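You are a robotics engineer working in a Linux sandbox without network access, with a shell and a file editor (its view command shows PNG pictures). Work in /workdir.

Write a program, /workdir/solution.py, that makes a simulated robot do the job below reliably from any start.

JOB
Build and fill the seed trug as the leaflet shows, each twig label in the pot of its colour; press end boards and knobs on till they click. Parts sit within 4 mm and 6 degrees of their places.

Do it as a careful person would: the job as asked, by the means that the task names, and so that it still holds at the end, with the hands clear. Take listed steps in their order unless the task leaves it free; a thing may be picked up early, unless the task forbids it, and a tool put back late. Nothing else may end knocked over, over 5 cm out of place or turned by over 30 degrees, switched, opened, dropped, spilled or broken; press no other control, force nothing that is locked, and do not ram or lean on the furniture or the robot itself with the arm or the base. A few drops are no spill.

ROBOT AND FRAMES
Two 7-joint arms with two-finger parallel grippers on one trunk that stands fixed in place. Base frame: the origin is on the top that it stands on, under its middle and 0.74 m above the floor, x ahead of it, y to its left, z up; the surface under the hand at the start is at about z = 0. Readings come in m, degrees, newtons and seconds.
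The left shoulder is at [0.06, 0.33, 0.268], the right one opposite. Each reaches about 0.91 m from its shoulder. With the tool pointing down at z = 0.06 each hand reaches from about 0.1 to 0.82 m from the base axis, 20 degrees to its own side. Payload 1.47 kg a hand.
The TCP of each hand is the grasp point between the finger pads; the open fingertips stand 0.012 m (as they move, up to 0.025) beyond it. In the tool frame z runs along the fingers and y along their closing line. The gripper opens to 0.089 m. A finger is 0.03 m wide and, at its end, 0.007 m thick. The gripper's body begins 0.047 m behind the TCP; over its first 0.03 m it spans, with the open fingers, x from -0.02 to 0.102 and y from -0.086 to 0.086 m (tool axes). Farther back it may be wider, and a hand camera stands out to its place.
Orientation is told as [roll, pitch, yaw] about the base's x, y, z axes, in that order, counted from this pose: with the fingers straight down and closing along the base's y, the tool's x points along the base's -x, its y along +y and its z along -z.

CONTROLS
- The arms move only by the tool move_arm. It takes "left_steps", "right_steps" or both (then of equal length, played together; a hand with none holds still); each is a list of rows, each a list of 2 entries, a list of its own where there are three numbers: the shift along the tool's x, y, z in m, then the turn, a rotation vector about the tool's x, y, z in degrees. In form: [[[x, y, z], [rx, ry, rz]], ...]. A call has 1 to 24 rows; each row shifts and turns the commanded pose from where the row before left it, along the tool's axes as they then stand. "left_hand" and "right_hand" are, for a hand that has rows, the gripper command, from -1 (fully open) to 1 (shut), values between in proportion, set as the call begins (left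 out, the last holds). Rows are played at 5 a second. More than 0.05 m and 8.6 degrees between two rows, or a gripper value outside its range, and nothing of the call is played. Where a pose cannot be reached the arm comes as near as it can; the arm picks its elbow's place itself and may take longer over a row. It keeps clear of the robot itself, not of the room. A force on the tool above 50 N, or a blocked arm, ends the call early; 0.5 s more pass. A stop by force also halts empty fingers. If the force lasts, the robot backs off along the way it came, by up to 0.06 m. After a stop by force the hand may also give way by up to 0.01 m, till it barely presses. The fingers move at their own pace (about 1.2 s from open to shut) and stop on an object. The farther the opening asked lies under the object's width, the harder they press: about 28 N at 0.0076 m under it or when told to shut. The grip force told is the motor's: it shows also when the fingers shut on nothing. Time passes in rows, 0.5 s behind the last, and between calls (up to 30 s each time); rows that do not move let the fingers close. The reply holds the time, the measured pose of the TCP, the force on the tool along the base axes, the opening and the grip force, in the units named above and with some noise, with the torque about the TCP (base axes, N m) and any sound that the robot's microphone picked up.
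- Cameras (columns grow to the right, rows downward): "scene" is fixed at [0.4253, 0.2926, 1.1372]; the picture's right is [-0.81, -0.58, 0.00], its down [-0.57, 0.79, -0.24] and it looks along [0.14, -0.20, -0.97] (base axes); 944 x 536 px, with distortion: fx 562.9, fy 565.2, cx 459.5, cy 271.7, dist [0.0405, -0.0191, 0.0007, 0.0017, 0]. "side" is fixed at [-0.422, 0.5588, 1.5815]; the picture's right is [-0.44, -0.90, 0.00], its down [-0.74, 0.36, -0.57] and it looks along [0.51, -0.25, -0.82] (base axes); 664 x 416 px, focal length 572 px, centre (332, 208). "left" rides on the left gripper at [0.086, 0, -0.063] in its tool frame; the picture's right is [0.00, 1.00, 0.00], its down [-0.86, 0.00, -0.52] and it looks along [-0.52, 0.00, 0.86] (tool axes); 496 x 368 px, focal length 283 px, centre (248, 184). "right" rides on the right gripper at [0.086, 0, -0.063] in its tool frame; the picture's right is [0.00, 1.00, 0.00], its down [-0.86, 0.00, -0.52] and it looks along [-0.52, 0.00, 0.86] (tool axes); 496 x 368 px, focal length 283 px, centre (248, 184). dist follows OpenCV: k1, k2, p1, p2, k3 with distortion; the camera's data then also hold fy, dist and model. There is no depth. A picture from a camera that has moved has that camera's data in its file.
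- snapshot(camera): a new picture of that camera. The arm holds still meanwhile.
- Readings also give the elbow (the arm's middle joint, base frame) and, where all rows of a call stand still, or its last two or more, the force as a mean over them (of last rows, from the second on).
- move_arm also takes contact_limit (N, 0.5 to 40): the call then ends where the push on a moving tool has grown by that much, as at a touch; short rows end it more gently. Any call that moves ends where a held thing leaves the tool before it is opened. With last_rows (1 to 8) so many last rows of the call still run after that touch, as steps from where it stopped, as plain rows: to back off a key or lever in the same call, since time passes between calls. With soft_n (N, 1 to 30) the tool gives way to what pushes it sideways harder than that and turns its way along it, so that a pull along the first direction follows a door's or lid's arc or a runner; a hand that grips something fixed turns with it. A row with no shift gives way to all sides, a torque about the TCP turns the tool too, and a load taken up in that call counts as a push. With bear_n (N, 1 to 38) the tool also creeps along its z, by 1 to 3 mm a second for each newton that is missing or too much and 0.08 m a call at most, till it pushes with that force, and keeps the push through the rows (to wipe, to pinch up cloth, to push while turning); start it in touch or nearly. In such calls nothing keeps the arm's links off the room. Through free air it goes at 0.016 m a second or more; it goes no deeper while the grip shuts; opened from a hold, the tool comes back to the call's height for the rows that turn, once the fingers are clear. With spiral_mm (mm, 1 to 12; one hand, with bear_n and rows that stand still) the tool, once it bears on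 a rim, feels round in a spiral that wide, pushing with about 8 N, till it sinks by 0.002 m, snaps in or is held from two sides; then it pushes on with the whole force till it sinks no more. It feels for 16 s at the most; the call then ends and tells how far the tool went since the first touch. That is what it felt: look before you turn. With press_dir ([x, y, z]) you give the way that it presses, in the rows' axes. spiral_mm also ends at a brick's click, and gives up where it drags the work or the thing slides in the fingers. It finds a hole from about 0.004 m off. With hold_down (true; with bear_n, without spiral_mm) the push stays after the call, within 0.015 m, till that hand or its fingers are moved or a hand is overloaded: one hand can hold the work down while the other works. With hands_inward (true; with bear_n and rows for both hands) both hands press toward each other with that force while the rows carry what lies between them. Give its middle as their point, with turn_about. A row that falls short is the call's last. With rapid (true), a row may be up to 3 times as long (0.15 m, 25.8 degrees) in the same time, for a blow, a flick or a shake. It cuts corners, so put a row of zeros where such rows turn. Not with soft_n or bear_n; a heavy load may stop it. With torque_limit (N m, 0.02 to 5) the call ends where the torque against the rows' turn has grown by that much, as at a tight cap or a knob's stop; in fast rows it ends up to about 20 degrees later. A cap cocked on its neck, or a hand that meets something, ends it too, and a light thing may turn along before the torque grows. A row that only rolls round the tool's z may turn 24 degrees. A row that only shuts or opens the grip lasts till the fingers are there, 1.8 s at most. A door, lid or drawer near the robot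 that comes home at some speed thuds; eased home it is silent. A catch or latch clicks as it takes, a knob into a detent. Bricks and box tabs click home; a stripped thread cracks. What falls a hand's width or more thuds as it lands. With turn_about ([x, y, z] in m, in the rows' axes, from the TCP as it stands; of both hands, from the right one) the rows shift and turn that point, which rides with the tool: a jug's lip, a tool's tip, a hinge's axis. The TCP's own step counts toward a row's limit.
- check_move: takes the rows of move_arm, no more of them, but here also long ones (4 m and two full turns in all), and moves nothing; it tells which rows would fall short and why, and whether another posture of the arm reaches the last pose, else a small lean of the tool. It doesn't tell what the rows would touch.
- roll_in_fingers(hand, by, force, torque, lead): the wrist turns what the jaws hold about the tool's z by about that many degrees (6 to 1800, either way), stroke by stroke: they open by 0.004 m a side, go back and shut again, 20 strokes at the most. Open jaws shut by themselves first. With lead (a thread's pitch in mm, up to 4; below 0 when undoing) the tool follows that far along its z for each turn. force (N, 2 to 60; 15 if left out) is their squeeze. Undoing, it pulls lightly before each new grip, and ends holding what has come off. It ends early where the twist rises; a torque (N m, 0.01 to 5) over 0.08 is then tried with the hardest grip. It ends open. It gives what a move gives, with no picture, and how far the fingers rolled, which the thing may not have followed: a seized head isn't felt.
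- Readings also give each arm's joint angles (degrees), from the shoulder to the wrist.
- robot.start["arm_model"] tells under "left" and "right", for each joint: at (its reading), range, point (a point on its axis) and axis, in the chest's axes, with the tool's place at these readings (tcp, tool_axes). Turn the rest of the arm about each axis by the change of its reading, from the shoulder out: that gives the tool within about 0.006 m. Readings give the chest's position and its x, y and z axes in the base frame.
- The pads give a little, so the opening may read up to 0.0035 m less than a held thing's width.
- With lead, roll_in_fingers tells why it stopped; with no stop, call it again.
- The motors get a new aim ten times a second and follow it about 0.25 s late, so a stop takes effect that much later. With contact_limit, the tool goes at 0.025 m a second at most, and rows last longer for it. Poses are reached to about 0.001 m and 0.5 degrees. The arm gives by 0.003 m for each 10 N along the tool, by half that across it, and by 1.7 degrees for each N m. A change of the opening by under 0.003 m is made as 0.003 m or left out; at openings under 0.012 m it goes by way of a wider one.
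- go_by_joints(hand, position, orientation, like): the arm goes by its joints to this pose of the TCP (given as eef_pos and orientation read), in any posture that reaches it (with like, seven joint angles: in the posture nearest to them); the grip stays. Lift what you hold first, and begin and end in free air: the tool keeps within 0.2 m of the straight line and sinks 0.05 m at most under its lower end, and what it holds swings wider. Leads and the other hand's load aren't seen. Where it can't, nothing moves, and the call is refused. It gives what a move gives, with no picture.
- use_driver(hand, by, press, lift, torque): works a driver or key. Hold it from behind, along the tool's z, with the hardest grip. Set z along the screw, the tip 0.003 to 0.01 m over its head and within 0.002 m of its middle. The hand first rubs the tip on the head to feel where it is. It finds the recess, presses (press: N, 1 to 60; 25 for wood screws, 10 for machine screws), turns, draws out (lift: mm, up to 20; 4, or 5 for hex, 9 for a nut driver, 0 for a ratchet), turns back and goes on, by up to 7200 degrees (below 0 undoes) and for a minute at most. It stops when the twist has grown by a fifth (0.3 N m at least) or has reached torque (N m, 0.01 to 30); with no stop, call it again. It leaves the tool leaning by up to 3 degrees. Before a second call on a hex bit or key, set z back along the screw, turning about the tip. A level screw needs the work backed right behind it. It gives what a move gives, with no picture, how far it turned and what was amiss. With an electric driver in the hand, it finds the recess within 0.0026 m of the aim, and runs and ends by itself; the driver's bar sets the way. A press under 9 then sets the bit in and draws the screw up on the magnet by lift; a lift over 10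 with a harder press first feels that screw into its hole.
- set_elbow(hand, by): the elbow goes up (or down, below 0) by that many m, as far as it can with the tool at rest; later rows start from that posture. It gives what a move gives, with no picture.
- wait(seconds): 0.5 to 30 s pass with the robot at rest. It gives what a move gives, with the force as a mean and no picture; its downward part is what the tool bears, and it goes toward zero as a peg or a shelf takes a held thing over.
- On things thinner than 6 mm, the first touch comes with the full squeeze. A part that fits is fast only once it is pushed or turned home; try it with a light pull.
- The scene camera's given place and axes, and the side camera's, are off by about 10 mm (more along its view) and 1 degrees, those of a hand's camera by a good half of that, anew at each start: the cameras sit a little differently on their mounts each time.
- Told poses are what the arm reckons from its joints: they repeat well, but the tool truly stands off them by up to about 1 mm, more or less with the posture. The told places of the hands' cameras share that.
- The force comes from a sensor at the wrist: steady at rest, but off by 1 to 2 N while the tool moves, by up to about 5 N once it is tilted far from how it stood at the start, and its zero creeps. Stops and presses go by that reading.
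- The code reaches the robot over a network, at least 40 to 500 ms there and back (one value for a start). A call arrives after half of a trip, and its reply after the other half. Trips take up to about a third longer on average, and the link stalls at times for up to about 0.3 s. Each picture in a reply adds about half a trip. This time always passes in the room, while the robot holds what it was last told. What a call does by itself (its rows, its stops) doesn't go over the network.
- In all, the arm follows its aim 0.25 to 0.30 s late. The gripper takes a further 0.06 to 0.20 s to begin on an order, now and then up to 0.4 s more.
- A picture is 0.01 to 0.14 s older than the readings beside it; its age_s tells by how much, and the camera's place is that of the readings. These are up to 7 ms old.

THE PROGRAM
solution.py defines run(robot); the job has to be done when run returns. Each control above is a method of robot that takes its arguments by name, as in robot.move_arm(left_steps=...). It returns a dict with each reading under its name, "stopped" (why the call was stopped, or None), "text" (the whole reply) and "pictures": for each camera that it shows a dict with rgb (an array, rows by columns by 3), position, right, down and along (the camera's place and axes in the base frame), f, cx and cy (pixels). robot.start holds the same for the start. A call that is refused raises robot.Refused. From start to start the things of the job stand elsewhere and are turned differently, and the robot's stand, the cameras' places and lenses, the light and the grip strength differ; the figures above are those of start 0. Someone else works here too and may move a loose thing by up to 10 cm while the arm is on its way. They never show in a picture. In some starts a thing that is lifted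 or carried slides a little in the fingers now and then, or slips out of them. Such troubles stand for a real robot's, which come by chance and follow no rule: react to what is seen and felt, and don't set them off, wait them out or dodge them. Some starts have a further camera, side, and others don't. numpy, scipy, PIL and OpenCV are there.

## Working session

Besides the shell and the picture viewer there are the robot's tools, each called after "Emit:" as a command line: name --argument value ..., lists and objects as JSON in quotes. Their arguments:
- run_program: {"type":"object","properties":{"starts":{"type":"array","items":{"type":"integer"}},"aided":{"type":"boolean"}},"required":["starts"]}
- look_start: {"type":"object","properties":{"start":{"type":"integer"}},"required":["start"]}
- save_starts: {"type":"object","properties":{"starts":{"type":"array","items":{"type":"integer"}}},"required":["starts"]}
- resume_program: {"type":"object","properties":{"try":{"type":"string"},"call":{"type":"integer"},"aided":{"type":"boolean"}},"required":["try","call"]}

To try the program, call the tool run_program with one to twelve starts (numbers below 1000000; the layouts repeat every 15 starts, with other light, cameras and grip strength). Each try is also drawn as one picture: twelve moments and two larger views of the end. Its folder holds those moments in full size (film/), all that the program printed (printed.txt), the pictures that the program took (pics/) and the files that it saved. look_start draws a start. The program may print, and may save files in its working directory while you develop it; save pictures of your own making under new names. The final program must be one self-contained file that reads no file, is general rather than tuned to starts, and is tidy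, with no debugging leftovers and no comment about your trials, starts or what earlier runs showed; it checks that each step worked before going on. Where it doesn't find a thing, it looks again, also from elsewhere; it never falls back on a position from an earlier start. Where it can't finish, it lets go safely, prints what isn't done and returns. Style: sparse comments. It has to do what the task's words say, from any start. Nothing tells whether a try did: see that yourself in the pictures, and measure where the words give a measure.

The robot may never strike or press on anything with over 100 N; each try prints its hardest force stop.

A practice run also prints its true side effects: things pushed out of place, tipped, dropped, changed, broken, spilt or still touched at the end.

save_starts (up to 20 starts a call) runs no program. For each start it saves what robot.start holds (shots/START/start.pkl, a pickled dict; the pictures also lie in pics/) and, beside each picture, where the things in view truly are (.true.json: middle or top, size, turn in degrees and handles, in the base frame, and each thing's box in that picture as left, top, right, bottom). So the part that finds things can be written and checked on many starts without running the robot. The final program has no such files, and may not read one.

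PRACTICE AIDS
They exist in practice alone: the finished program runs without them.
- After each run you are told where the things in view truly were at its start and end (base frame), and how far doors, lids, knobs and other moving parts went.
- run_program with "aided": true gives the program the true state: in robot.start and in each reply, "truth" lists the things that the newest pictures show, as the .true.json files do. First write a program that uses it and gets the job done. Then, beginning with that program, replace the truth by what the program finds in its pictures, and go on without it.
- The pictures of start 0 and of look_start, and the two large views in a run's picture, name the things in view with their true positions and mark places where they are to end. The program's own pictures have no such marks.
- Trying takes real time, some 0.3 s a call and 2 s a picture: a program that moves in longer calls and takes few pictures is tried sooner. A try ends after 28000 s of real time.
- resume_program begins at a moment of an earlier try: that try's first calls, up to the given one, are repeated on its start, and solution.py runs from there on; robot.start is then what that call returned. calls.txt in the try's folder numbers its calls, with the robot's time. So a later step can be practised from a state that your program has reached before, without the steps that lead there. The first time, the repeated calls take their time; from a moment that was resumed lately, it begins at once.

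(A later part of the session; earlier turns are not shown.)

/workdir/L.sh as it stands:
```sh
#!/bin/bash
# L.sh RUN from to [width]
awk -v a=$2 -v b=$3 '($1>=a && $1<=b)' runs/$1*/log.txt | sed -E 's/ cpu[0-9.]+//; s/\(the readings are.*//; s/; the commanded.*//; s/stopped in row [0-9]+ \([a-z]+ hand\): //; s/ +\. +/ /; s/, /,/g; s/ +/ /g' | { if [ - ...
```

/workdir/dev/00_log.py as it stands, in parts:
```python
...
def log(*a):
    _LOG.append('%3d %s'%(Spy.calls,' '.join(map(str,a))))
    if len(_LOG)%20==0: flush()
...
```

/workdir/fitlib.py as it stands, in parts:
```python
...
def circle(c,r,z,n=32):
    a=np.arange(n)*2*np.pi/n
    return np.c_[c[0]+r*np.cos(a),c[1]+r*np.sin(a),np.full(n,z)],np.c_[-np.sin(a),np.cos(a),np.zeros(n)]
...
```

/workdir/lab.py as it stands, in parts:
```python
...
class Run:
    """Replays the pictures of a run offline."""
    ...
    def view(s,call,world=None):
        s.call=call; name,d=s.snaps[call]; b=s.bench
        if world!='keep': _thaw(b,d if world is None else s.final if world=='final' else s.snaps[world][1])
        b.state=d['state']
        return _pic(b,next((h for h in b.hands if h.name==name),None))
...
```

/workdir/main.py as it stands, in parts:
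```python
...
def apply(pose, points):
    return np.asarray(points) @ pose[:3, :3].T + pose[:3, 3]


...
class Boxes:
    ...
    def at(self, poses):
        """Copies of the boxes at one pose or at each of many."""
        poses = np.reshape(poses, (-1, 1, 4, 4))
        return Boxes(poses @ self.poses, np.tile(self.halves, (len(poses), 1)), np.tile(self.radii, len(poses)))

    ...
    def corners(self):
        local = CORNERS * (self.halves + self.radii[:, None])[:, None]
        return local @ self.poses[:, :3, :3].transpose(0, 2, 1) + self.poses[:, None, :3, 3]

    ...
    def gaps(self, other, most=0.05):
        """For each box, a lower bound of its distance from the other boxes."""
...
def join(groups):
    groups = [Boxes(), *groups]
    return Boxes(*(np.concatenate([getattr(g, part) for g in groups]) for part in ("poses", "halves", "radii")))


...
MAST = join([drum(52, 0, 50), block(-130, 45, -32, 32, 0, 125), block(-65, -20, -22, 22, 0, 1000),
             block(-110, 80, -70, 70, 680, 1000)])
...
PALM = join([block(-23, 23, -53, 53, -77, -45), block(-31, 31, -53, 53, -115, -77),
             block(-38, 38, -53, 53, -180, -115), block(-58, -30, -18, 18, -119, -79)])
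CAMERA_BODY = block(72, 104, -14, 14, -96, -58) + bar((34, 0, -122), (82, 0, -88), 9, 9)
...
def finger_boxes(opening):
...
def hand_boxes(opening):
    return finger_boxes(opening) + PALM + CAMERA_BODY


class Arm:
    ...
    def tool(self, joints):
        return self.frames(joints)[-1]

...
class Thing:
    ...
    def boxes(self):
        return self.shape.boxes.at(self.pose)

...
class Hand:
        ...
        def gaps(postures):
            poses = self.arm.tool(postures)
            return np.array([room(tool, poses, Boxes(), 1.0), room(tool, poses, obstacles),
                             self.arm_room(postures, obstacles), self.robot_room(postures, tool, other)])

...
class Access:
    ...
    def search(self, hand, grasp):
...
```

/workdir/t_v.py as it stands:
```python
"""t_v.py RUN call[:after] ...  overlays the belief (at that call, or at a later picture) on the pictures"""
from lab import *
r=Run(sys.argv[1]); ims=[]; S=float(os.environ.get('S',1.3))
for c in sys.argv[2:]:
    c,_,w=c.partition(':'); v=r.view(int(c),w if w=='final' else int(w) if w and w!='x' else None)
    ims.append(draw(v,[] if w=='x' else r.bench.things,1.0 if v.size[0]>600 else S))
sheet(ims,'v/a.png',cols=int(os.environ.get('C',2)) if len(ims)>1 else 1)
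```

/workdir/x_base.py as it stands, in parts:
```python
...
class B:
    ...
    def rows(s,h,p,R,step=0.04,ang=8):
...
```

```bash
cd /workdir && S=1.5 python3 t_v.py 030_start50 145:x 149:x 152:x 145:final; cat src/40_sight.py
```

```text
# ---------------------------------------------------------------- seeing

TABLE = ((-0.14, 1.1), (-0.46, 0.46))
RESTING = np.array([0.02, 0.02, 0.0002, 0.001, 0.001, 0.2])
NUDGED = np.array([0.003, 0.003, 0.0002, 0.001, 0.001, 0.03])
MOUNTING = np.array([0.008, 0.008, 0.012, 0.017, 0.017, 0.017])
POSTURE = np.array([0.0006, 0.0006, 0.0006, 0.0015, 0.0015, 0.0015])
SETTLED = np.array([0.003, 0.003, 0.003, 0.06, 0.06, 0.06])
GRIPPED = np.array([0.004, 0.0005, 0.004, 0.004, 0.06, 0.004])


def ramp(values, zero, one):
    return np.clip((values - zero) / (one - zero), 0, 1)


def blurred(image, size):
    return cv2.blur(image.astype(np.float32), (size, size))


def grid(xs, ys, step):
    x, y = np.meshgrid(np.arange(*xs, step), np.arange(*ys, step))
    return np.stack([x.ravel(), y.ravel(), np.zeros(x.size)], 1)


class Camera:
    """What is learned about a camera: how it sits on its mount, and how it shows the table's blue."""

    def __init__(self):
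        self.pose = np.eye(4)
        self.table = None


class View:
    """One picture, with the robot's body as it stood then."""

    def __init__(self, picture, camera, body):
        self.camera, self.body, self.nudge = camera, body, np.eye(4)
        self.told = shift(*picture["position"])
        axes = np.transpose([picture["right"], picture["down"], picture["along"]])
        self.told[:3, :3] = Rotation.from_matrix(axes).as_matrix()
        self.lens = np.array([[picture["f"], 0, picture["cx"] - 0.5],
                              [0, picture.get("fy", picture["f"]), picture["cy"] - 0.5], [0, 0, 1]])
        rgb = np.asarray(picture["rgb"], np.float32)
        self.size = np.array(rgb.shape[1::-1])
        if "dist" in picture:
            maps = cv2.initUndistortRectifyMap(self.lens, np.array(picture["dist"], float), None, self.lens,
                                               tuple(self.size), cv2.CV_32FC1)
            rgb = cv2.remap(rgb, *maps, cv2.INTER_CUBIC, borderMode=cv2.BORDER_REPLICATE).clip(0, 255)
        self.rgb = rgb
        logs = np.log(cv2.GaussianBlur(rgb, (0, 0), 0.8) + 2)
        if camera.table is None:
            spots = grid((0.15, 0.85), (-0.3, 0.3), 0.01)
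            colours = self.read(logs, self.project(spots[self.frames(spots)]))
            blue = colours[:, 2] - colours[:, 0]
            camera.table = np.median(colours[blue > np.percentile(blue, 80) - 0.15], 0)
        self.logs = logs - camera.table
        self.surfaces = self.sort_surfaces()

    def sort_surfaces(self):
        r, g, b = self.logs.transpose(2, 0, 1)
        red, warm, light = r - g, r - b, (r + g + b) / 3
        timber = ramp(warm, 0.55, 0.7) * ramp(red, 0.1, 0.2) * ramp(red, 1.0, 0.8)
        other = ramp(np.hypot(red, b - g), 0.12, 0.25)
        other = np.maximum(other, ramp(light, -0.7, -1.0))
        pale = ramp(warm, 0.25, 0.38) * ramp(warm, 0.78, 0.65) * ramp(light, -1.0, -0.7) * ramp(red, 0.05, 0.14)
        ink = (cv2.dilate(light, np.ones((7, 7))) - light > 0.5) & (cv2.dilate(pale, np.ones((7, 7))) > 0.5)
        printed = ramp(blurred(ink, 25), 0.03, 0.1) * ramp(blurred(other < 0.25, 25), 0.3, 0.15)
        layers = [0 * r, other, other, timber, pale,
                  ramp(g - (r + b) / 2, 0.09, 0.15) * ramp(red, 0.2, 0.1),
                  timber * ramp(light, 0.0, -0.2), ramp(red, 0.6, 0.8) * ramp(b - g, 0.25, 0.1),
                  ramp(warm, 0.15, 0.4) * ramp(light, -0.35, -0.65) * ramp(red, 0.95, 0.7) * ramp(red, -0.1, 0.1),
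                  ramp(blurred(printed, 70), 0.5, 0.7)]
        for paint in PAINTS.values():
            likeness = (red + 1j * (b - g)) / complex(*paint)
            depth = ramp(abs(likeness), 0.45, 0.65) * ramp(abs(likeness), 2.0, 1.6)
            layers.append(depth * ramp(abs(np.angle(likeness)) * min(np.hypot(*paint) + 0.15, 1), 0.42, 0.25))
        return np.array([(255 * layer).astype(np.uint8) for layer in layers])

    @property
    def pose(self):
        return self.told @ self.camera.pose @ self.nudge

    @property
    def eye(self):
        return self.pose[:3, 3]

    def project(self, points):
        rays = apply(inverse(self.pose), points) @ self.lens.T
        return rays[..., :2] / np.maximum(rays[..., 2:], 1e-3)

    def frames(self, points, margin=4):
        pixels = self.project(points)
        ahead = apply(inverse(self.pose), points)[..., 2] > 0.02
        return ahead & ((pixels > margin) & (pixels < self.size - 1 - margin)).all(-1)

    @staticmethod
    def read(image, pixels):
        x, y = np.rint(pixels).astype(int).T
        return image[y.clip(0, image.shape[0] - 1), x.clip(0, image.shape[1] - 1)]

    def free_of(self, boxes):
        """A mask of the pixels that these boxes do not cover."""
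        mask = np.ones(self.size[::-1], np.uint8)
        corners = boxes.corners()
        ahead = apply(inverse(self.pose), corners)[..., 2] > 0.004
        for pixels, keep in zip(self.project(corners), ahead):
            if keep.sum() > 2:
                cv2.fillConvexPoly(mask, cv2.convexHull(pixels[keep].clip(-20000, 20000).astype(np.int32)), 0)
        mask[[0, -1]] = mask[:, [0, -1]] = 0
        return mask

    def outline(self, shape, poses, mask, samples):
        """For each pose, at how many samples the shape's colour ends on its outline, and out of how many."""
        edges = shape.edges[shape.edges["surface"] > 0][:samples]
        relative = (inverse(self.pose) @ poses).astype(np.float32)
        eyes = -(relative[:, None, :3, 3] @ relative[:, :3, :3])[:, 0]
        first, second = (eyes @ face.T > (face * edges["point"]).sum(1) for face in edges["faces"].transpose(1, 0, 2))
        pose, sample = np.nonzero(first != second)
        cameras = (self.lens.astype(np.float32) @ relative[:, :3])[pose]
        shown, free = [], 1
        for offset in (-edges["depth"][:, None], np.maximum(edges["depth"][:, None], 0.005)):
            points = np.c_[edges["point"] + edges["out"] * offset, np.ones(len(edges))].astype(np.float32)
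            rays = np.einsum("nij,nj->in", cameras, points[sample])
            x, y = (rays[:2] / np.maximum(rays[2], 1e-4) + 0.5).clip(0, self.size[:, None] - 1).astype(int)
            shown.append(self.surfaces[edges["surface"][sample], y, x] / 255)
            free = free * mask[y, x]
        found = np.bincount(pose, free * shown[0] * (1 - 0.8 * shown[1]), len(poses))
        return found, np.bincount(pose, 0.35 + 0.65 * free, len(poses))

    def find(self, shape, rest, covered, around=None, within=0.14):
        """Where the shape shows best, resting on the table as `rest` does, and how well."""
        mask = self.free_of(self.body + covered)
        step = 0.006 if shape.name == LEAFLET.name else 0.004
        spots = grid(*TABLE, step) if around is None else grid(*np.add.outer(around[:2], (-within, within)), step)
        heart = apply(rest, shape.heart)
        hearts = spots + heart * UP
        pixels = self.project(hearts)
        standing = lean_of(rest) < 1
        shows = self.read(self.surfaces[shape.heart_surface if standing else SURFACES.index("any")], pixels) > 70
        spots = spots[self.frames(hearts) & shows & (self.read(mask, pixels) > 0)]
        centred = shift(-heart[0], -heart[1]) @ rest
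        turn_step = np.degrees(1.7 * step / max(shape.radius, 0 if standing else 0.045))
        yaws = np.arange(0, (shape.repeat if standing else 360) or 1, turn_step)
        turned = np.array([turn("z", yaw) @ centred for yaw in yaws])
        if shape.name == LEAFLET.name and len(spots):
            turned = turned[turned[:, :3, :3] @ LEAFLET_FACE[:3, 2] @ unit(self.eye - np.median(spots, 0)) > 0.5]

        def spread(some, scale):
            turns = CHANCE.normal(size=(len(some), 1)) * np.radians(turn_step) * scale * 0.6 * (len(yaws) > 1)
            some[:, :3, :3] = Rotation.from_rotvec(turns * UP).as_matrix() @ some[:, :3, :3]
            some[:, :2, 3] += CHANCE.normal(size=(len(some), 2)) * step * scale * 0.6
            return some

        return best_pose({self: mask}, shape, turned, spots, spread)

    def visible_edges(self, thing, others):
        """The thing's edge samples that show in this view, and which of them lie on its outline."""
        edges = placed(thing.edges(), thing.pose)
        sight = unit(self.eye - edges["point"])
        facing = np.einsum("nij,nj->ni", edges["faces"], sight) > 0
        outline = facing[:, 0] != facing[:, 1]
        keep = (outline | (facing[:, 0] & edges["sharp"])) & self.frames(edges["point"], 6)
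        keep &= (abs((sight * edges["along"]).sum(1)) < 0.95) & (edges["surface"] != SURFACES.index("soil"))
        edges, outline, sight = edges[keep], outline[keep], sight[keep]
        lifted = edges["point"] + 0.3 * MM * edges["out"] + MM * sight
        keep = ~(thing.solid() + others + self.body).hide(self.eye, lifted)
        return edges[keep], outline[keep]

    def tint(self, thing, others):
        """The colour of the thing's paint as (weight, red, blue), if it shows."""
        points = apply(thing.pose, PAINTED[thing.shape])
        points = points[self.frames(points)]
        points = points[~(others + self.body).hide(self.eye, points)]
        if len(points) < len(PAINTED[thing.shape]) / 3:
            return []
        r, g, b = self.read(self.logs, self.project(points)).T
        return [(len(points) / np.linalg.norm(points[0] - self.eye) ** 4, np.median(r - g), np.median(b - g))]

    def bare_table(self):
        """Spots on the table, and how far round each of them it shows bare."""
        spots = grid(*TABLE, 0.005)
        bare = (self.read(self.surfaces[SURFACES.index("any")], self.project(spots)) < 60) & self.frames(spots)
        bare = np.pad(bare.reshape(len(np.unique(spots[:, 1])), -1).astype(np.uint8), 1)
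        return spots, 0.005 * cv2.distanceTransform(cv2.medianBlur(bare, 3), cv2.DIST_L2, 5)[1:-1, 1:-1].ravel()

    def match(self, edges, outline, reach):
        """Where the picture has an edge within reach of each sample: pixels, normals and weights."""
        pixels = self.project(edges["point"])
        along = unit(self.project(edges["point"] + MM * edges["along"]) - pixels)
        normals = along[:, ::-1] * [-1, 1]
        outward = self.project(edges["point"] + MM * edges["out"]) - pixels
        normals *= np.where((outward * normals).sum(1) < 0, -1, 1)[:, None]
        offsets = np.arange(-reach - 2, reach + 2.01, 0.5)
        line = pixels[:, None] + normals[:, None] * offsets[:, None]
        profile = np.mean([cv2.remap(self.rgb, (line + along[:, None] * k).astype(np.float32), None, cv2.INTER_CUBIC,
                                     borderMode=cv2.BORDER_REPLICATE) for k in (-1, 0, 1)], 0)
        slope = np.linalg.norm(profile[:, 4:-2] - profile[:, 2:-4], axis=2)
        strength = slope[:, 1:-1] / (25 + profile[:, 4:-4].mean(2))
        peaks = (slope[:, 1:-1] >= slope[:, 2:]) & (slope[:, 1:-1] > slope[:, :-2])
        x, y = np.rint(line).clip(0, self.size - 1).astype(int).transpose(2, 0, 1)
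        own = self.surfaces[edges["surface"][:, None], y, x] / 255
        fits = 0.15 + (own[:, :-8] - own[:, 8:]).clip(0) * outline[:, None]
        scores = np.sqrt(strength) * peaks * fits * np.exp(-(offsets[4:-4] / reach) ** 2)
        rows, best = np.arange(len(edges)), scores.argmax(1)
        a, b, c = (slope[rows, best + k] for k in range(3))
        found = offsets[4:-4][best] + (0.25 * (a - c) / (a - 2 * b + c - 1e-9)).clip(-0.5, 0.5)
        weights = ramp(strength[rows, best], 0.04, 0.25) * peaks[rows, best]
        return pixels + normals * found[:, None], normals, weights


def outline_scores(masks, shape, poses, samples):
    """How well the shape's outline shows at each pose, in the free parts of the views."""
    parts = np.array_split(poses, len(poses) * samples // 100000 + 1)
    found, count = np.sum([np.hstack([view.outline(shape, part, mask, samples) for part in parts])
                           for view, mask in masks.items()], 0)
    return found / (count + 1)


def best_pose(masks, shape, turned, shifts, spread):
    """The pose, near one of the turned poses after one of the shifts, at which the outline shows best, and how well."""
    if not len(turned) or not len(shifts):
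        return None, 0.0

    def scores(some, samples):
        return outline_scores(masks, shape, some, samples)

    def best(some, samples, keep):
        return some[np.argsort(-scores(some, samples))[:keep]]

    def moved(poses, by):
        poses[..., :3, 3] += by
        return poses

    total = (shape.edges["surface"] > 0).sum()
    samples = min(total, max(24, total // 12, 1500000 // len(turned) // len(shifts)))
    rough = np.array([scores(moved(np.tile(pose, (len(shifts), 1, 1)), shifts), samples) for pose in turned])
    i, j = np.unravel_index(np.argsort(-rough, None)[:4000], rough.shape)
    poses = best(moved(turned[i], shifts[j]), min(total, max(300, total // 3)), 60)
    for scale, keep in ((1.0, 20), (0.6, 8), (0.3, 1)):
        poses = best(np.concatenate([poses, spread(np.repeat(poses, 400 // len(poses), 0), scale)]), total, keep)
    return poses[0], scores(poses, total)[0]


def solids(things, but=None):
    return join([thing.solid().grown(MM) for thing in things if thing is not but])


def leverage(frame, points, pulls):
    pulls = pulls @ frame[:3, :3]
    return np.c_[pulls, np.cross(apply(inverse(frame), points), pulls)]


def fit(views, slack, things, reaches=(4, 3, 2, 1.5), cameras=(), axes=None):
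    """Moves each thing in `slack`, within its slack, till the edges of it and its load lie on those in the views.

    The listed cameras are set right on their mounts as well. The slack counts along the base's axes, or in the
    frames in `axes`. Returns the standard deviations that remain for each thing.
    """
    unknowns = [*slack, *cameras, *views]
    place = {unknown: slice(6 * k, 6 * k + 6) for k, unknown in enumerate(unknowns)}
    stiffness = np.concatenate([*slack.values(), *[MOUNTING] * len(cameras), *[POSTURE] * len(views)]) ** -2.0
    moved = np.concatenate([np.zeros(6 * len(slack)), *[untwist(camera.pose) for camera in cameras],
                            *[untwist(view.nudge) for view in views]])

    def frame_of(thing):
        return (axes or {}).get(thing, shift(*apply(thing.pose, thing.shape.heart)))

    owners = {part: thing for thing in sorted(slack, key=lambda t: -len(t.with_load())) for part in thing.with_load()}
    for reach in reaches:
        matches = []
        for part, owner in owners.items():
            others = solids(things, part)
            for view in views:
                edges, outline = view.visible_edges(part, others)
                use = outline | (reach < 5)
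                if use.sum() > 2:
                    found = view.match(edges[use], outline[use], reach)
                    matches.append((view, part, owner, apply(inverse(part.pose), edges["point"][use]), *found))
        for _ in range(4):
            normal, pull = np.diag(stiffness), -stiffness * moved
            for view, part, owner, local, pixels, normals, weights in matches:
                points = apply(part.pose, local)
                here, seen = view.project(points), apply(inverse(view.pose), points)
                misses = ((pixels - here) * normals).sum(1)
                pulls = np.c_[normals * view.lens[0, 0], -((here - view.lens[:2, 2]) * normals).sum(1)] / seen[:, 2:]
                pulls = pulls @ view.pose[:3, :3].T
                rows = {owner: leverage(frame_of(owner), points, pulls), view: -leverage(view.pose, points, pulls)}
                if view.camera in cameras:
                    rows[view.camera] = rows[view]
                weights = weights / (1 + (misses / (0.3 * reach)) ** 2) ** 2 / 0.7 ** 2
                index = np.r_[tuple(place[unknown] for unknown in rows)]
                jacobian = np.hstack(list(rows.values()))
                normal[np.ix_(index, index)] += jacobian.T * weights @ jacobian
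                pull[index] += jacobian.T @ (weights * misses)
            step = np.linalg.solve(normal, pull)
            moved += step
            poses = {part: frame_of(owner) @ twist(step[place[owner]]) @ inverse(frame_of(owner)) @ part.pose
                     for part, owner in owners.items()}
            for part, pose in poses.items():
                part.pose = pose
            for camera in cameras:
                camera.pose = camera.pose @ twist(step[place[camera]])
            for view in views:
                view.nudge = view.nudge @ twist(step[place[view]])
    deviations = np.sqrt(np.diag(np.linalg.inv(normal)))
    return {thing: deviations[place[thing]] for thing in slack}


def support(views, parts, things):
    """The share of the parts' outlines that the views bear out, and the number of samples that this rests on."""
    hits = []
    for part, view in itertools.product(parts, views):
        edges, outline = view.visible_edges(part, solids(things, part))
        edges = edges[outline & (edges["surface"] > 0)]
        if len(edges):
            near = max(1.2, 1.1 * MM * view.lens[0, 0] / apart(view.pose, part.pose))
            pixels, normals, weights = view.match(edges, np.ones(len(edges), bool), np.ceil(2 * near))
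            misses = abs(((pixels - view.project(edges["point"])) * normals).sum(1))
            x, y = np.rint(pixels - 2 * normals).clip(0, view.size - 1).astype(int).T
            hits.append((misses < near) & (weights > 0.15) & (view.surfaces[edges["surface"], y, x] > 60))
    hits = np.concatenate([[], *hits])
    return (hits.mean() if len(hits) else 0.0), len(hits)
```

View /workdir/v/a.png

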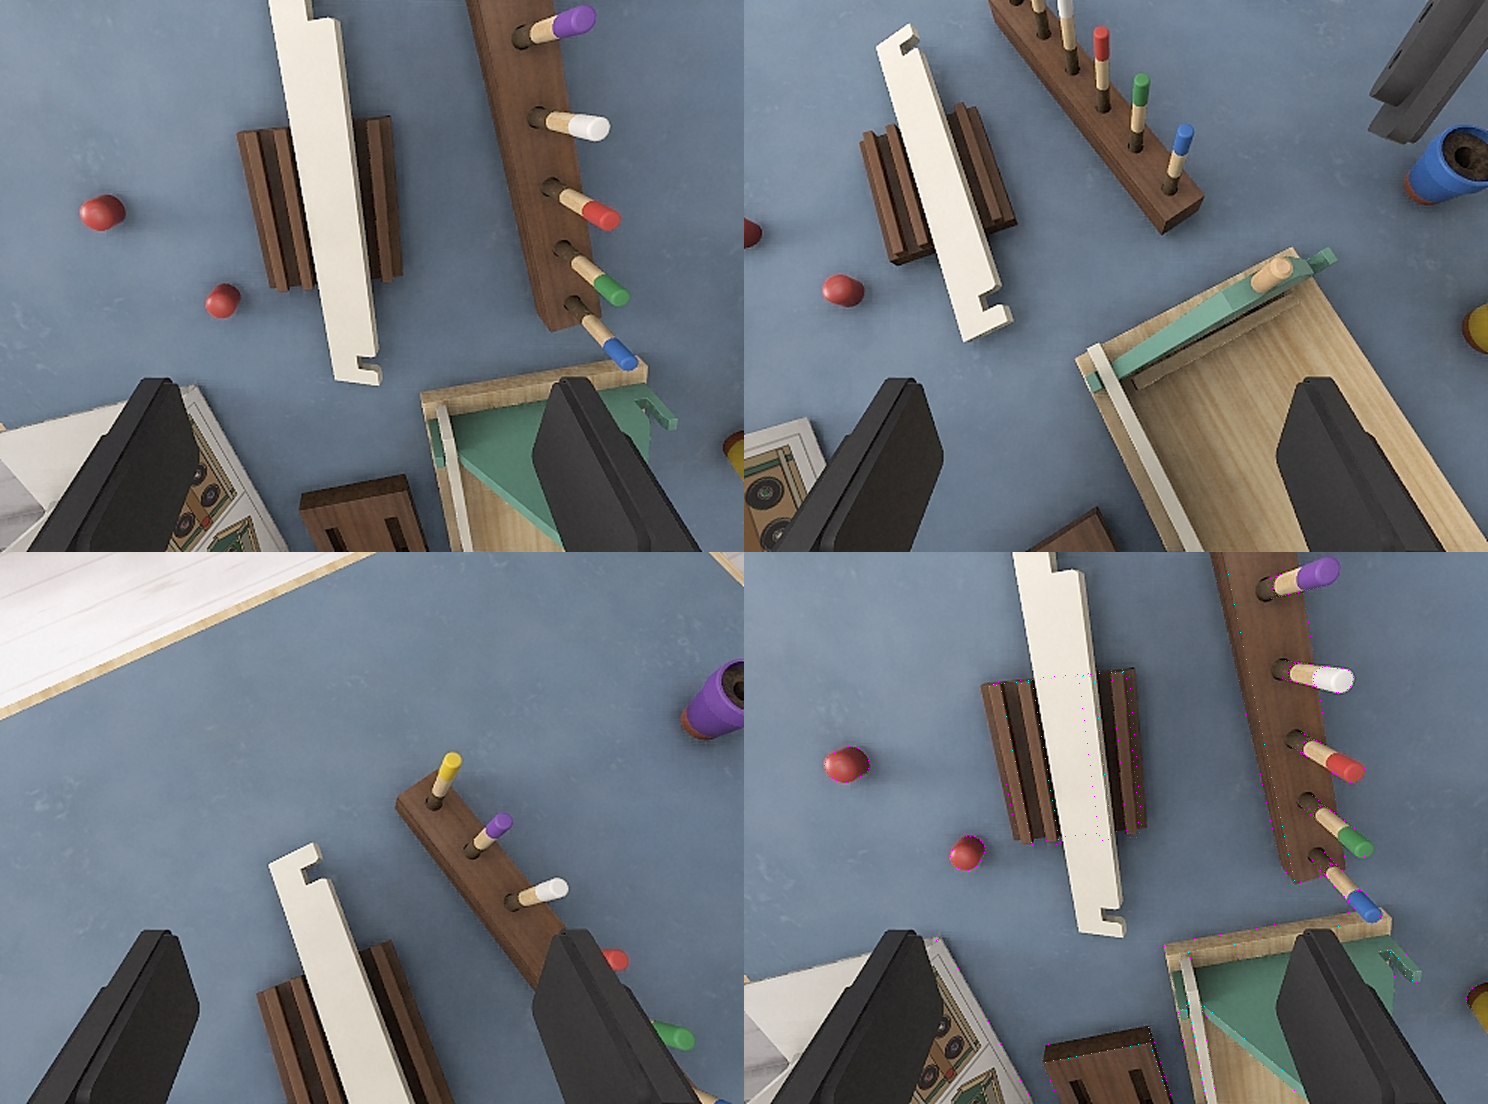

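```bash
cd /workdir && grep -nE "FITS pot|FITS blue|SAY" runs/030_start46/log.txt | tail -22 | head -8 | cut -c1-150; grep -E "FITS blue pot" runs/030_start46/log.txt | cut -c1-150; echo; n=$(grep -m1 "plan_for knob" runs/030_start47/log.txt | cut -d' ' -f1); grep "plan_for knob" runs/030_start47/log.txt| cut -c1-150; Q=1 ./L.sh 030_start47 $((n+30)) $((n+62)) 200 | grep -v PIC
```

```text
569:474 FITS blue label True [1.1 -0.3 1.2 | -2.8 -4.1 -0.0]
782:644 FITS pot plate True [-0.1 -0.1 -0.4 | -0.1 -0.1 -0.2]
785:644 FITS blue pot False [2.4 -2.7 0.4 | -4.6 -2.2 -0.0]
788:646 FITS blue pot False [2.6 -2.9 0.2 | -5.0 -2.2 0.0]
790:647 FITS blue pot False [2.6 -3.1 0.3 | -5.1 -2.3 -0.0]
796:647 FITS blue label True [-0.6 1.0 2.0 | 0.1 -0.5 -0.0]
804:647 FITS blue pot False [3.0 -4.2 0.3 | -5.1 -2.3 0.0]
805:647 FITS blue pot False [3.0 -4.2 0.3 | -5.1 -2.3 0.0]
305 FITS blue pot True [0.3 -0.5 0.3 | -1.2 1.1 -0.0]
644 FITS blue pot False [2.4 -2.7 0.4 | -4.6 -2.2 -0.0]
646 FITS blue pot False [2.6 -2.9 0.2 | -5.0 -2.2 0.0]
647 FITS blue pot False [2.6 -3.1 0.3 | -5.1 -2.3 -0.0]
647 FITS blue pot False [3.0 -4.2 0.3 | -5.1 -2.3 0.0]
647 FITS blue pot False [3.0 -4.2 0.3 | -5.1 -2.3 0.0]
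647 FITS blue pot False [3.0 -4.2 0.3 | -5.1 -2.3 0.0]
647 FITS blue pot False [3.0 -4.2 0.3 | -5.1 -2.3 0.0]
647 FITS blue pot False [3.0 -4.2 0.3 | -5.1 -2.3 0.0]
647 FITS blue pot False [3.0 -4.2 0.3 | -5.1 -2.3 0.0]
647 FITS blue pot False [3.0 -4.2 0.3 | -5.1 -2.3 0.0]
647 FITS blue pot False [3.0 -4.2 0.3 | -5.1 -2.3 0.0]
647 FITS blue pot False [3.0 -4.2 0.3 | -5.1 -2.3 0.0]
647 FITS blue pot False [3.0 -4.2 0.3 | -5.1 -2.3 0.0]
647 FITS blue pot False [3.0 -4.2 0.3 | -5.1 -2.3 0.0]
647 FITS blue pot False [3.0 -4.2 0.3 | -5.1 -2.3 0.0]
647 FITS blue pot False [3.0 -4.2 0.3 | -5.1 -2.3 0.0]
647 FITS blue pot False [3.0 -4.2 0.3 | -5.1 -2.3 0.0]
647 FITS blue pot False [3.0 -4.2 0.3 | -5.1 -2.3 0.0]
647 FITS blue pot False [3.0 -4.2 0.3 | -5.1 -2.3 0.0]

597 plan_for knob left tilt 0 cost 1.8 (159.5 -156.7 -0.0 y-1.8 l0.0)  cpu3.5
630 plan_for knob left tilt 60 cost 10.6 (219.8 -318.2 -0.0 y0.8 l0.0)  cpu1.5
640 plan_for knob left tilt 50 cost 12.7 (219.3 -319.0 0.0 y0.8 l0.0)  cpu1.5
646 plan_for knob left tilt 60 cost 20.4 (219.1 -318.9 0.1 y0.8 l0.0)  cpu1.5
652 plan_for knob left tilt 50 cost 22.8 (219.1 -319.1 0.1 y0.8 l0.0)  cpu1.4
658 plan_for knob right tilt 60 cost 10.6 (219.1 -318.9 0.1 y0.8 l0.0)  cpu2.8
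673 plan_for knob left tilt 60 cost 19.3 (218.9 -319.6 0.2 y0.8 l0.0)  cpu1.3
627 move l 1 left_=0.36 t1266 [590.6,29.0,163.6] F [-0.1,-0.4,0.4] w28.5 q [30,29,0,88,0,62,-52] 
628 move l 9 t1269 [588.8,30.2,207.0] F [-0.2,-0.1,0.2] w28.5 q [29,27,0,84,0,68,-52] 
630 FITS knob True [0.2 -0.6 -1.4 | -2.1 0.3 0.0]
630 plan_for knob left tilt 60 cost 10.6 (219.8 -318.2 -0.0 y0.8 l0.0) 
631 go_b r 0 t1273 [530.7,-198.8,398.8] F [2.1,0.3,0.0] w88.9 q [-2,-10,-2,113,49,73,88] miss1 
632 go_b r 0 t1276 [223.6,-698.2,276.5] F [0.7,-0.3,-0.2] w88.9 q [-61,-6,-5,114,0,82,1] miss5 
633 go_b l 0 t1281 [183.8,-186.9,237.0] F [0.0,-0.5,0.4] w28.1 q [93,4,0,146,48,-36,-26] miss4 
634 go_b l 0 t1282 [195.8,-235.4,167.3] F [-0.1,-0.1,0.2] w28.1 q [91,22,-2,138,34,-42,-12] miss2 
635 go_b l 0 t1284 [212.7,-303.8,77.4] F [-0.1,-0.3,0.3] w28.1 q [88,44,-2,119,29,-45,-8] miss2 
636 find_again leaflet False (474.8 -306.2 -0.5 y179.8 l0.0)
637 move l 9 conta=4 t1286 [211.9,-303.7,71.1] F [-0.3,0.0,0.4] w28.1 q [87,45,-1,118,28,-45,-8] left hand out of reach,approached as far as the arm can: row 4 (row 4: the arm would meet the robot's b
639 move l 17 conta=3 t1287 [211.9,-303.7,71.2] F [-0.1,-0.1,0.6] w28.1 q [87,45,-1,118,28,-45,-8] left hand out of reach,approached as far as the arm can: row 2 (row 2: the arm would meet the robot's
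640 move l 4 t1289 [211.5,-304.2,77.5] F [-0.3,-0.3,0.4] w28.1 q [87,44,-1,119,29,-44,-8] 
640 plan_for knob left tilt 50 cost 12.7 (219.3 -319.0 0.0 y0.8 l0.0) 
641 go_b l 0 t1292 [213.1,-305.5,79.3] F [-0.1,-0.6,0.3] w28.1 q [95,39,-11,118,30,-27,-6] miss0 
643 move l 9 conta=4 t1294 [212.6,-306.8,66.5] F [-0.2,-0.3,0.2] w28.1 q [95,41,-11,117,30,-27,-6] left hand out of reach,approached as far as the arm can: row 5 (row 5: the arm would meet the robot's
645 move l 16 conta=3 t1296 [212.6,-306.8,65.6] F [-0.3,-0.2,0.4] w28.1 q [95,41,-11,117,30,-27,-6] left hand out of reach,approached as far as the arm can: row 2 (row 2: the arm would meet the robot'
646 move l 5 t1298 [212.4,-306.9,79.9] F [-0.6,-0.1,0.2] w28.5 q [96,39,-12,118,31,-26,-7] 
646 plan_for knob left tilt 60 cost 20.4 (219.1 -318.9 0.1 y0.8 l0.0) 
647 go_b l 0 t1300 [211.9,-304.0,77.6] F [-0.3,-0.2,0.5] w28.1 q [89,44,-3,119,28,-44,-7] miss1 
648 find_again leaflet False (474.8 -306.2 -0.5 y179.8 l0.0)
649 move l 9 conta=4 t1302 [212.0,-305.4,72.7] F [-0.4,-0.7,0.1] w28.1 q [88,45,-3,118,27,-45,-6] left hand out of reach,approached as far as the arm can: row 4 (row 4: the arm would meet the robot's 
651 move l 18 conta=3 t1304 [212.0,-305.4,72.8] F [0.0,-0.5,0.2] w28.1 q [88,45,-3,118,27,-45,-6] left hand out of reach,approached as far as the arm can: row 2 (row 2: the arm would meet the robot's 
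652 move l 4 t1306 [212.0,-305.1,77.2] F [-0.4,-0.4,0.3] w28.1 q [88,45,-3,119,27,-44,-7] 
652 plan_for knob left tilt 50 cost 22.8 (219.1 -319.1 0.1 y0.8 l0.0) 
653 go_b l 0 t1308 [212.9,-306.1,80.3] F [0.4,-0.3,0.4] w28.1 q [95,39,-11,118,30,-26,-7] miss1 
654 find_again leaflet False (474.8 -306.2 -0.5 y179.8 l0.0)
655 move l 9 conta=4 t1311 [212.2,-306.0,65.8] F [-0.1,-0.2,0.4] w28.1 q [94,41,-10,118,30,-28,-6] left hand out of reach,approached as far as the arm can: row 5 (row 5: the arm would meet the robot's
657 move l 16 conta=3 t1312 [212.2,-306.0,65.7] F [-0.1,-0.3,0.1] w28.1 q [94,41,-10,118,30,-28,-6] left hand out of reach,approached as far as the arm can: row 2 (row 2: the arm would meet the robot'
658 move l 5 t1314 [212.4,-305.7,79.1] F [-0.1,-0.4,0.4] w28.5 q [95,39,-11,118,31,-26,-7] 
658 plan_for knob right tilt 60 cost 10.6 (219.1 -318.9 0.1 y0.8 l0.0) 
659 move r 1 right=0.36 t1319 [224.3,-698.2,276.5] F [0.8,-0.1,-0.1] w28.5 q [-61,-6,-5,114,0,82,1] 
```

```bash
cd /workdir && grep -E "^(637|643) " runs/030_start47/log.txt | cut -c90-420; Q=1 ./L.sh 030_start47 659 695 210 | grep -vE "PIC|find_again"; cat > e2.py <<'E'
from lab import *
r=Run('030_start47'); v=r.view(r.calls[-1],650 if 650 in r.snaps else 648)
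im=np.zeros((500,700,3),np.uint8); P=lambda p:(int(100+p[0]*1200),int(50-(p[1]+.1)*1200))
for t in r.bench.things:
    for C in t.boxes().corners(): cv2.polylines(im,[cv2.convexHull(np.array([P(p) for p in C],np.int32))],True,(200,200,200),1)
cv2.circle(im,P((.06,-.33)),int(.054*1200),(255,0,0));cv2.circle(im,P((.06,-.33)),int(.07*1200),(255,0,0))
Image.fromarray(im).save('v/a.png')
E
python3 e2.py
```

```text
-1, 118, 28, -45, -8]  left hand out of reach, approached as far as the arm can: row 4 (row 4: the arm would meet the robot's body; short by 0.005 m and 0.0 degrees)
 -11, 117, 30, -27, -6]  left hand out of reach, approached as far as the arm can: row 5 (row 5: the arm would meet the robot's body; short by 0.003 m and 0.0 degrees)
659 move r 1 right=0.36 t1319 [224.3,-698.2,276.5] F [0.8,-0.1,-0.1] w28.5 q [-61,-6,-5,114,0,82,1] 
660 go_b l 0 t1321 [183.6,-189.4,169.8] F [-1.0,-0.8,-0.2] w28.5 q [104,10,-12,144,46,-28,-22] miss1 
661 go_b l 0 t1323 [184.5,-189.0,240.0] F [-0.2,-0.4,0.3] w28.1 q [104,3,-9,131,92,-23,-71] miss2 
662 go_b l 0 t1326 [607.8,148.7,292.9] F [0.0,-0.7,0.4] w28.1 q [22,-2,-7,122,46,29,-36] miss3 
663 go_b l 0 t1328 [537.0,491.9,275.6] F [0.0,-0.6,0.4] w28.1 q [-21,-4,-5,118,23,56,-18] miss1 
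664 go_b l 0 t1330 [224.6,697.8,276.8] F [-0.2,-0.1,0.2] w28.1 q [-62,-6,-3,114,0,82,0] miss4 
665 go_b r 0 t1333 [290.4,-861.2,202.3] F [-0.7,0.1,0.8] w28.5 q [-63,7,-10,128,-75,2,2] miss8 
666 go_b r 0 t1335 [329.3,-646.0,113.0] F [0.8,0.8,1.0] w28.5 q [-69,14,-8,134,-115,-38,4] miss2 
667 go_b r 0 t1337 [180.8,-418.2,167.7] F [3.0,0.7,-0.5] w28.5 q [-78,20,-3,141,-156,-78,8] miss3 
668 go_b r 0 t1338 [214.7,-334.5,77.9] F [2.8,0.5,-0.4] w28.5 q [-74,34,2,151,-144,-56,-2] miss1 
670 move r 9 conta=4 t1340 [213.7,-335.8,72.1] F [2.8,0.7,-0.2] w28.5 q [-74,35,1,150,-145,-55,-3] right hand out of reach,approached as far as the arm can: row 4 (row 4: the arm would meet the robot's body; sh
672 move r 17 conta=3 t1342 [213.7,-335.8,72.1] F [2.8,0.6,-0.3] w28.5 q [-74,35,1,150,-145,-55,-3] right hand out of reach,approached as far as the arm can: row 2 (row 2: the arm would meet the robot's body; s
673 move r 4 t1344 [213.6,-335.6,77.7] F [2.8,0.8,-0.3] w28.5 q [-74,34,1,151,-145,-56,-2] 
673 plan_for knob left tilt 60 cost 19.3 (218.9 -319.6 0.2 y0.8 l0.0) 
674 go_b r 0 t1347 [179.2,-419.2,167.8] F [2.7,0.7,-0.5] w28.5 q [-78,20,-2,141,-156,-78,8] miss3 
675 go_b r 0 t1349 [324.7,-647.1,113.7] F [1.2,0.9,1.3] w28.5 q [-75,14,-2,134,-117,-38,6] miss1 
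676 go_b r 0 t1350 [285.9,-863.6,203.0] F [-0.8,0.2,0.7] w28.5 q [-71,7,-3,127,-78,2,4] miss2 
677 go_b r 0 t1353 [224.4,-698.2,276.9] F [0.9,0.0,0.1] w28.5 q [-64,-6,-1,114,0,82,0] miss2 
678 go_b l 0 t1357 [582.3,213.0,220.5] F [-0.4,0.1,0.4] w28.1 q [9,-2,3,132,18,24,-10] miss6 
679 go_b l 0 t1360 [185.3,-187.8,238.1] F [0.2,-0.4,0.4] w28.1 q [87,2,2,149,36,-34,-19] miss5 
680 go_b l 0 t1362 [196.6,-236.9,168.4] F [-0.1,-0.4,0.7] w28.1 q [87,21,-2,140,24,-42,-8] miss1 
681 go_b l 0 t1363 [213.0,-304.9,77.8] F [0.1,-0.2,0.3] w28.1 q [84,44,-1,120,20,-45,-5] miss1 
683 move l 9 conta=4 t1366 [212.5,-303.7,54.0] F [0.2,-0.3,0.1] w28.1 q [84,48,-1,119,19,-47,-5] 
685 move l 14 conta=3 t1370 [212.5,-303.7,28.0] F [-0.2,-0.5,0.4] w28.1 q [83,52,0,116,18,-49,-4] 
686 move l 1 left_=1 t1372 [212.5,-303.7,27.9] F [-0.3,-0.5,0.7] w19.9 q [83,52,0,116,18,-49,-4] 
687 move l 9 t1374 [213.2,-302.9,77.3] F [-0.2,-0.5,0.3] w19.9 q [84,44,0,121,20,-45,-6] 
688 HELD knob slide [-3.2 -0.0 4.4 | 0.0 0.0 0.0] sup [[0.94,18.0]]
689 go_b l 0 t1378 [196.3,-235.1,117.3] F [0.0,-0.6,0.2] w19.9 q [83,30,1,138,20,-49,-5] miss2 
690 go_b l 0 t1379 [196.9,-234.8,168.0] F [-0.2,-0.2,0.3] w19.9 q [84,21,1,140,24,-42,-9] miss2 
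691 go_b l 0 t1380 [185.5,-186.4,237.6] F [-0.4,-0.6,0.5] w19.9 q [88,2,1,149,35,-34,-19] miss2 
692 REFUSED go_by_joints it found no way there; nothing moved
693 move l 17 t1385 [153.0,-138.0,181.7] F [-0.2,-0.3,0.4] w19.9 q [48,-11,32,149,0,9,34] 
694 go_b l 0 t1388 [362.7,22.2,261.3] F [-0.1,-0.2,-0.1] w19.9 q [58,-20,8,148,-74,54,117] miss3 
695 go_b l 0 t1389 [362.5,22.0,220.8] F [-0.2,-0.4,0.5] w19.9 q [57,-15,9,149,-79,53,125] miss3 
```

View /workdir/start0/pics/000_scene.png

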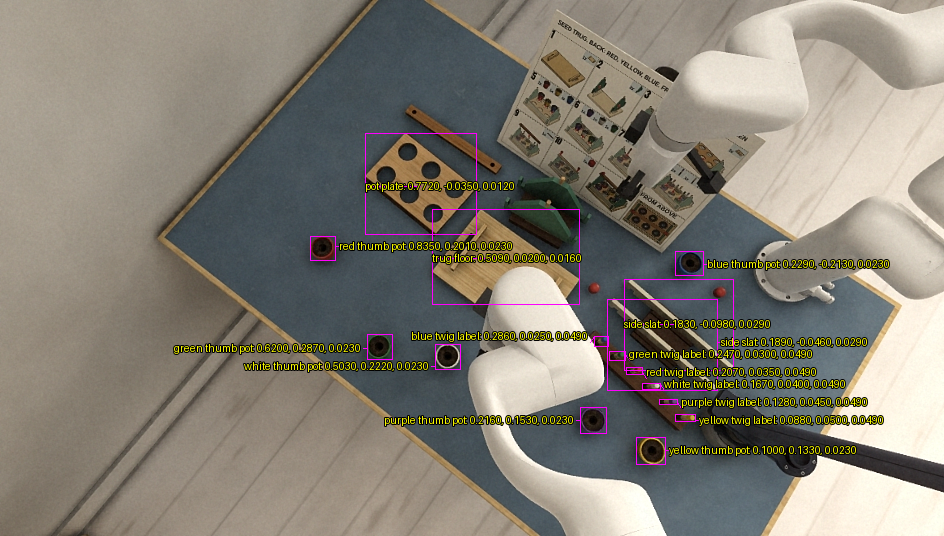

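```bash
cd /workdir && cat > t_l3.py <<'E'
from lab import *
import re
w=lambda *a:sys.stdout.write(' '.join(map(str,a))+'\n')
r=Run('030_start47'); b=r.bench; rows=[]
for f in sorted(glob.glob('runs/02[2-7]*/log.txt')+glob.glob('runs/030*/log.txt')):
    for l in open(f):
        m=re.search(r'\. move (.) .* w([0-9.]+) q (\[[^]]*\])',l)
        if not m: continue
        q=np.array(eval(m[3]),float); h=b.hands[m[1]=='r']; P=h.arm.tool(q)[0]; bad="robot's body" in l
        d=min(np.linalg.norm(P[:2,3]-x.arm.shoulder[:2]) for x in b.hands)
        if not bad and (d>.22 or 'out of reach' in l): continue
        cols=b.hands[0].arm.column+b.hands[1].arm.column
        g=[x.at(P).gaps(cols,.09).min()*1e3 for x in (finger_boxes(float(m[2])/1e3),PALM,CAMERA_BODY)]
        ax=[min(np.linalg.norm(apply(P,(0,0,-z))[:2]-x.arm.shoulder[:2]) for x in b.hands)*1e3 for z in (0,.06,.12,.18)]
        mast=hand_boxes(.03).at(P).gaps(MAST,.09).min()*1e3
        rows.append((bad,f[5:16],m[1],q.astype(int).tolist(),np.round(g).astype(int).tolist(),np.round(ax).astype(int).tolist(),round(P[2,3]*1e3),round(mast)))
seen=set()
for x in sorted(rows,key=lambda x:(not x[0],min(x[4]))):
    k=(x[0],tuple(np.round(np.array(x[3])/8)))
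    if k in seen or (not x[0] and min(x[4])>34): continue
    seen.add(k); w(*x)
E
python3 t_l3.py | head -40
```

```text
True 024_start32 l [81, 29, 2, 115, -122, 34, 144] [-4, 10, 65] [146, 135, 143, 167] 90 90
True 023_start32 l [89, 45, -2, 118, 30, -44, -8] [-2, 16, 71] [147, 140, 151, 178] 74 90
True 024_start32 l [76, 33, 4, 110, -137, 29, 150] [-2, 15, 71] [151, 139, 145, 169] 79 90
True 024_start32 r [-81, 32, 1, 154, -144, -56, -4] [-2, 16, 71] [151, 141, 150, 175] 88 90
True 024_start32 r [82, 23, 2, 160, 140, -48, 3] [-1, 16, 73] [153, 141, 143, 159] 70 90
True 024_start32 l [80, 35, -5, 103, -131, 11, 143] [0, 18, 74] [151, 142, 148, 167] 73 90
True 027_start32 l [95, 41, -10, 117, 32, -27, -7] [3, 17, 74] [149, 141, 148, 167] 68 90
True 024_start32 l [83, 27, 2, 116, -115, 37, 142] [4, 4, 60] [141, 129, 137, 162] 106 90
True 024_start32 r [-72, 24, 0, 157, -141, -49, -1] [6, 24, 80] [158, 150, 155, 173] 69 90
True 024_start32 r [-71, 26, 2, 155, -143, -49, 0] [6, 25, 80] [156, 150, 158, 178] 65 90
True 024_start32 r [-71, 23, 2, 154, -147, -55, 0] [6, 19, 70] [148, 145, 158, 183] 91 90
True 024_start32 l [85, 45, -1, 119, 22, -45, -6] [7, 23, 79] [154, 148, 161, 187] 74 90
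True 030_start47 r [-74, 35, 1, 150, -145, -55, -3] [7, 22, 77] [152, 148, 162, 189] 70 90
True 024_start32 l [74, 33, 4, 110, -145, 27, 154] [12, 30, 85] [163, 153, 161, 184] 77 90
True 030_start47 l [94, 41, -10, 118, 30, -28, -6] [12, 26, 82] [157, 150, 156, 175] 66 90
False 023_start32 l [89, 45, -2, 118, 30, -44, -8] [-2, 16, 71] [147, 140, 151, 178] 74 90
False 024_start32 l [81, 34, -6, 104, -129, 10, 141] [-2, 16, 71] [146, 140, 148, 168] 76 90
False 023_start32 l [90, 45, -3, 118, 31, -43, -9] [0, 17, 71] [148, 141, 152, 178] 71 90
False 024_start32 r [81, 20, 2, 160, 141, -50, 1] [1, 18, 74] [153, 142, 145, 162] 81 90
False 024_start32 r [-71, 21, -1, 158, -142, -51, 0] [3, 21, 76] [155, 146, 152, 170] 81 90
False 030_start47 r [-74, 34, 1, 151, -145, -56, -2] [5, 20, 77] [151, 146, 159, 186] 78 90
False 024_start32 r [80, 21, 0, 158, 142, -51, -1] [6, 23, 79] [156, 147, 152, 170] 82 90
False 027_start32 l [96, 40, -11, 118, 33, -26, -8] [6, 21, 76] [151, 144, 152, 171] 70 90
False 030_start47 l [96, 39, -12, 118, 31, -26, -7] [9, 23, 78] [155, 147, 153, 171] 84 90
False 027_start32 r [-74, 45, 1, 146, -143, -50, -7] [10, 24, 63] [154, 150, 163, 190] 27 90
False 024_start32 l [85, 44, -1, 120, 23, -45, -7] [11, 28, 82] [158, 153, 165, 191] 77 90
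False 030_start47 l [83, 52, 0, 116, 18, -49, -4] [11, 24, 63] [153, 149, 163, 190] 33 90
False 030_start47 l [84, 44, 0, 121, 20, -45, -6] [11, 20, 75] [148, 147, 163, 192] 70 90
False 027_start32 r [-73, 39, 2, 148, -144, -53, -4] [13, 27, 75] [157, 154, 167, 193] 53 90
False 022_start39 l [80, 20, 3, 127, -2, 32, -18] [90, 88, 15] [191, 192, 193, 194] 35 69
False 030_start48 r [74, 26, 6, 115, 28, 48, -122] [18, 31, 71] [156, 160, 168, 179] 49 79
False 022_start37 r [78, 23, 3, 120, 20, 20, 138] [19, 30, 90] [123, 141, 160, 179] 77 90
False 022_start37 r [79, 17, 2, 120, 18, 27, 140] [21, 34, 90] [122, 140, 159, 178] 121 90
False 030_start56 r [84, 22, 2, 122, -1, 36, 84] [21, 40, 90] [166, 166, 166, 167] 42 69
False 030_start56 l [85, 16, 1, 131, -18, 13, -151] [22, 35, 90] [127, 146, 166, 186] 84 50
False 022_start37 r [77, 25, 4, 121, 22, 17, 135] [25, 35, 90] [129, 147, 166, 185] 58 90
False 022_start41 l [77, 21, 7, 124, 31, 24, 106] [25, 38, 90] [126, 146, 165, 185] 64 90
False 022_start41 r [74, 27, 6, 117, 25, 44, 57] [25, 41, 90] [166, 170, 177, 185] 29 82
False 022_start44 r [78, 24, 1, 115, 0, 41, -126] [25, 48, 90] [175, 175, 175, 175] 60 90
False 030_start48 l [73, 28, 2, 111, -2, 41, -42] [90, 86, 25] [197, 197, 196, 196] 48 90
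```

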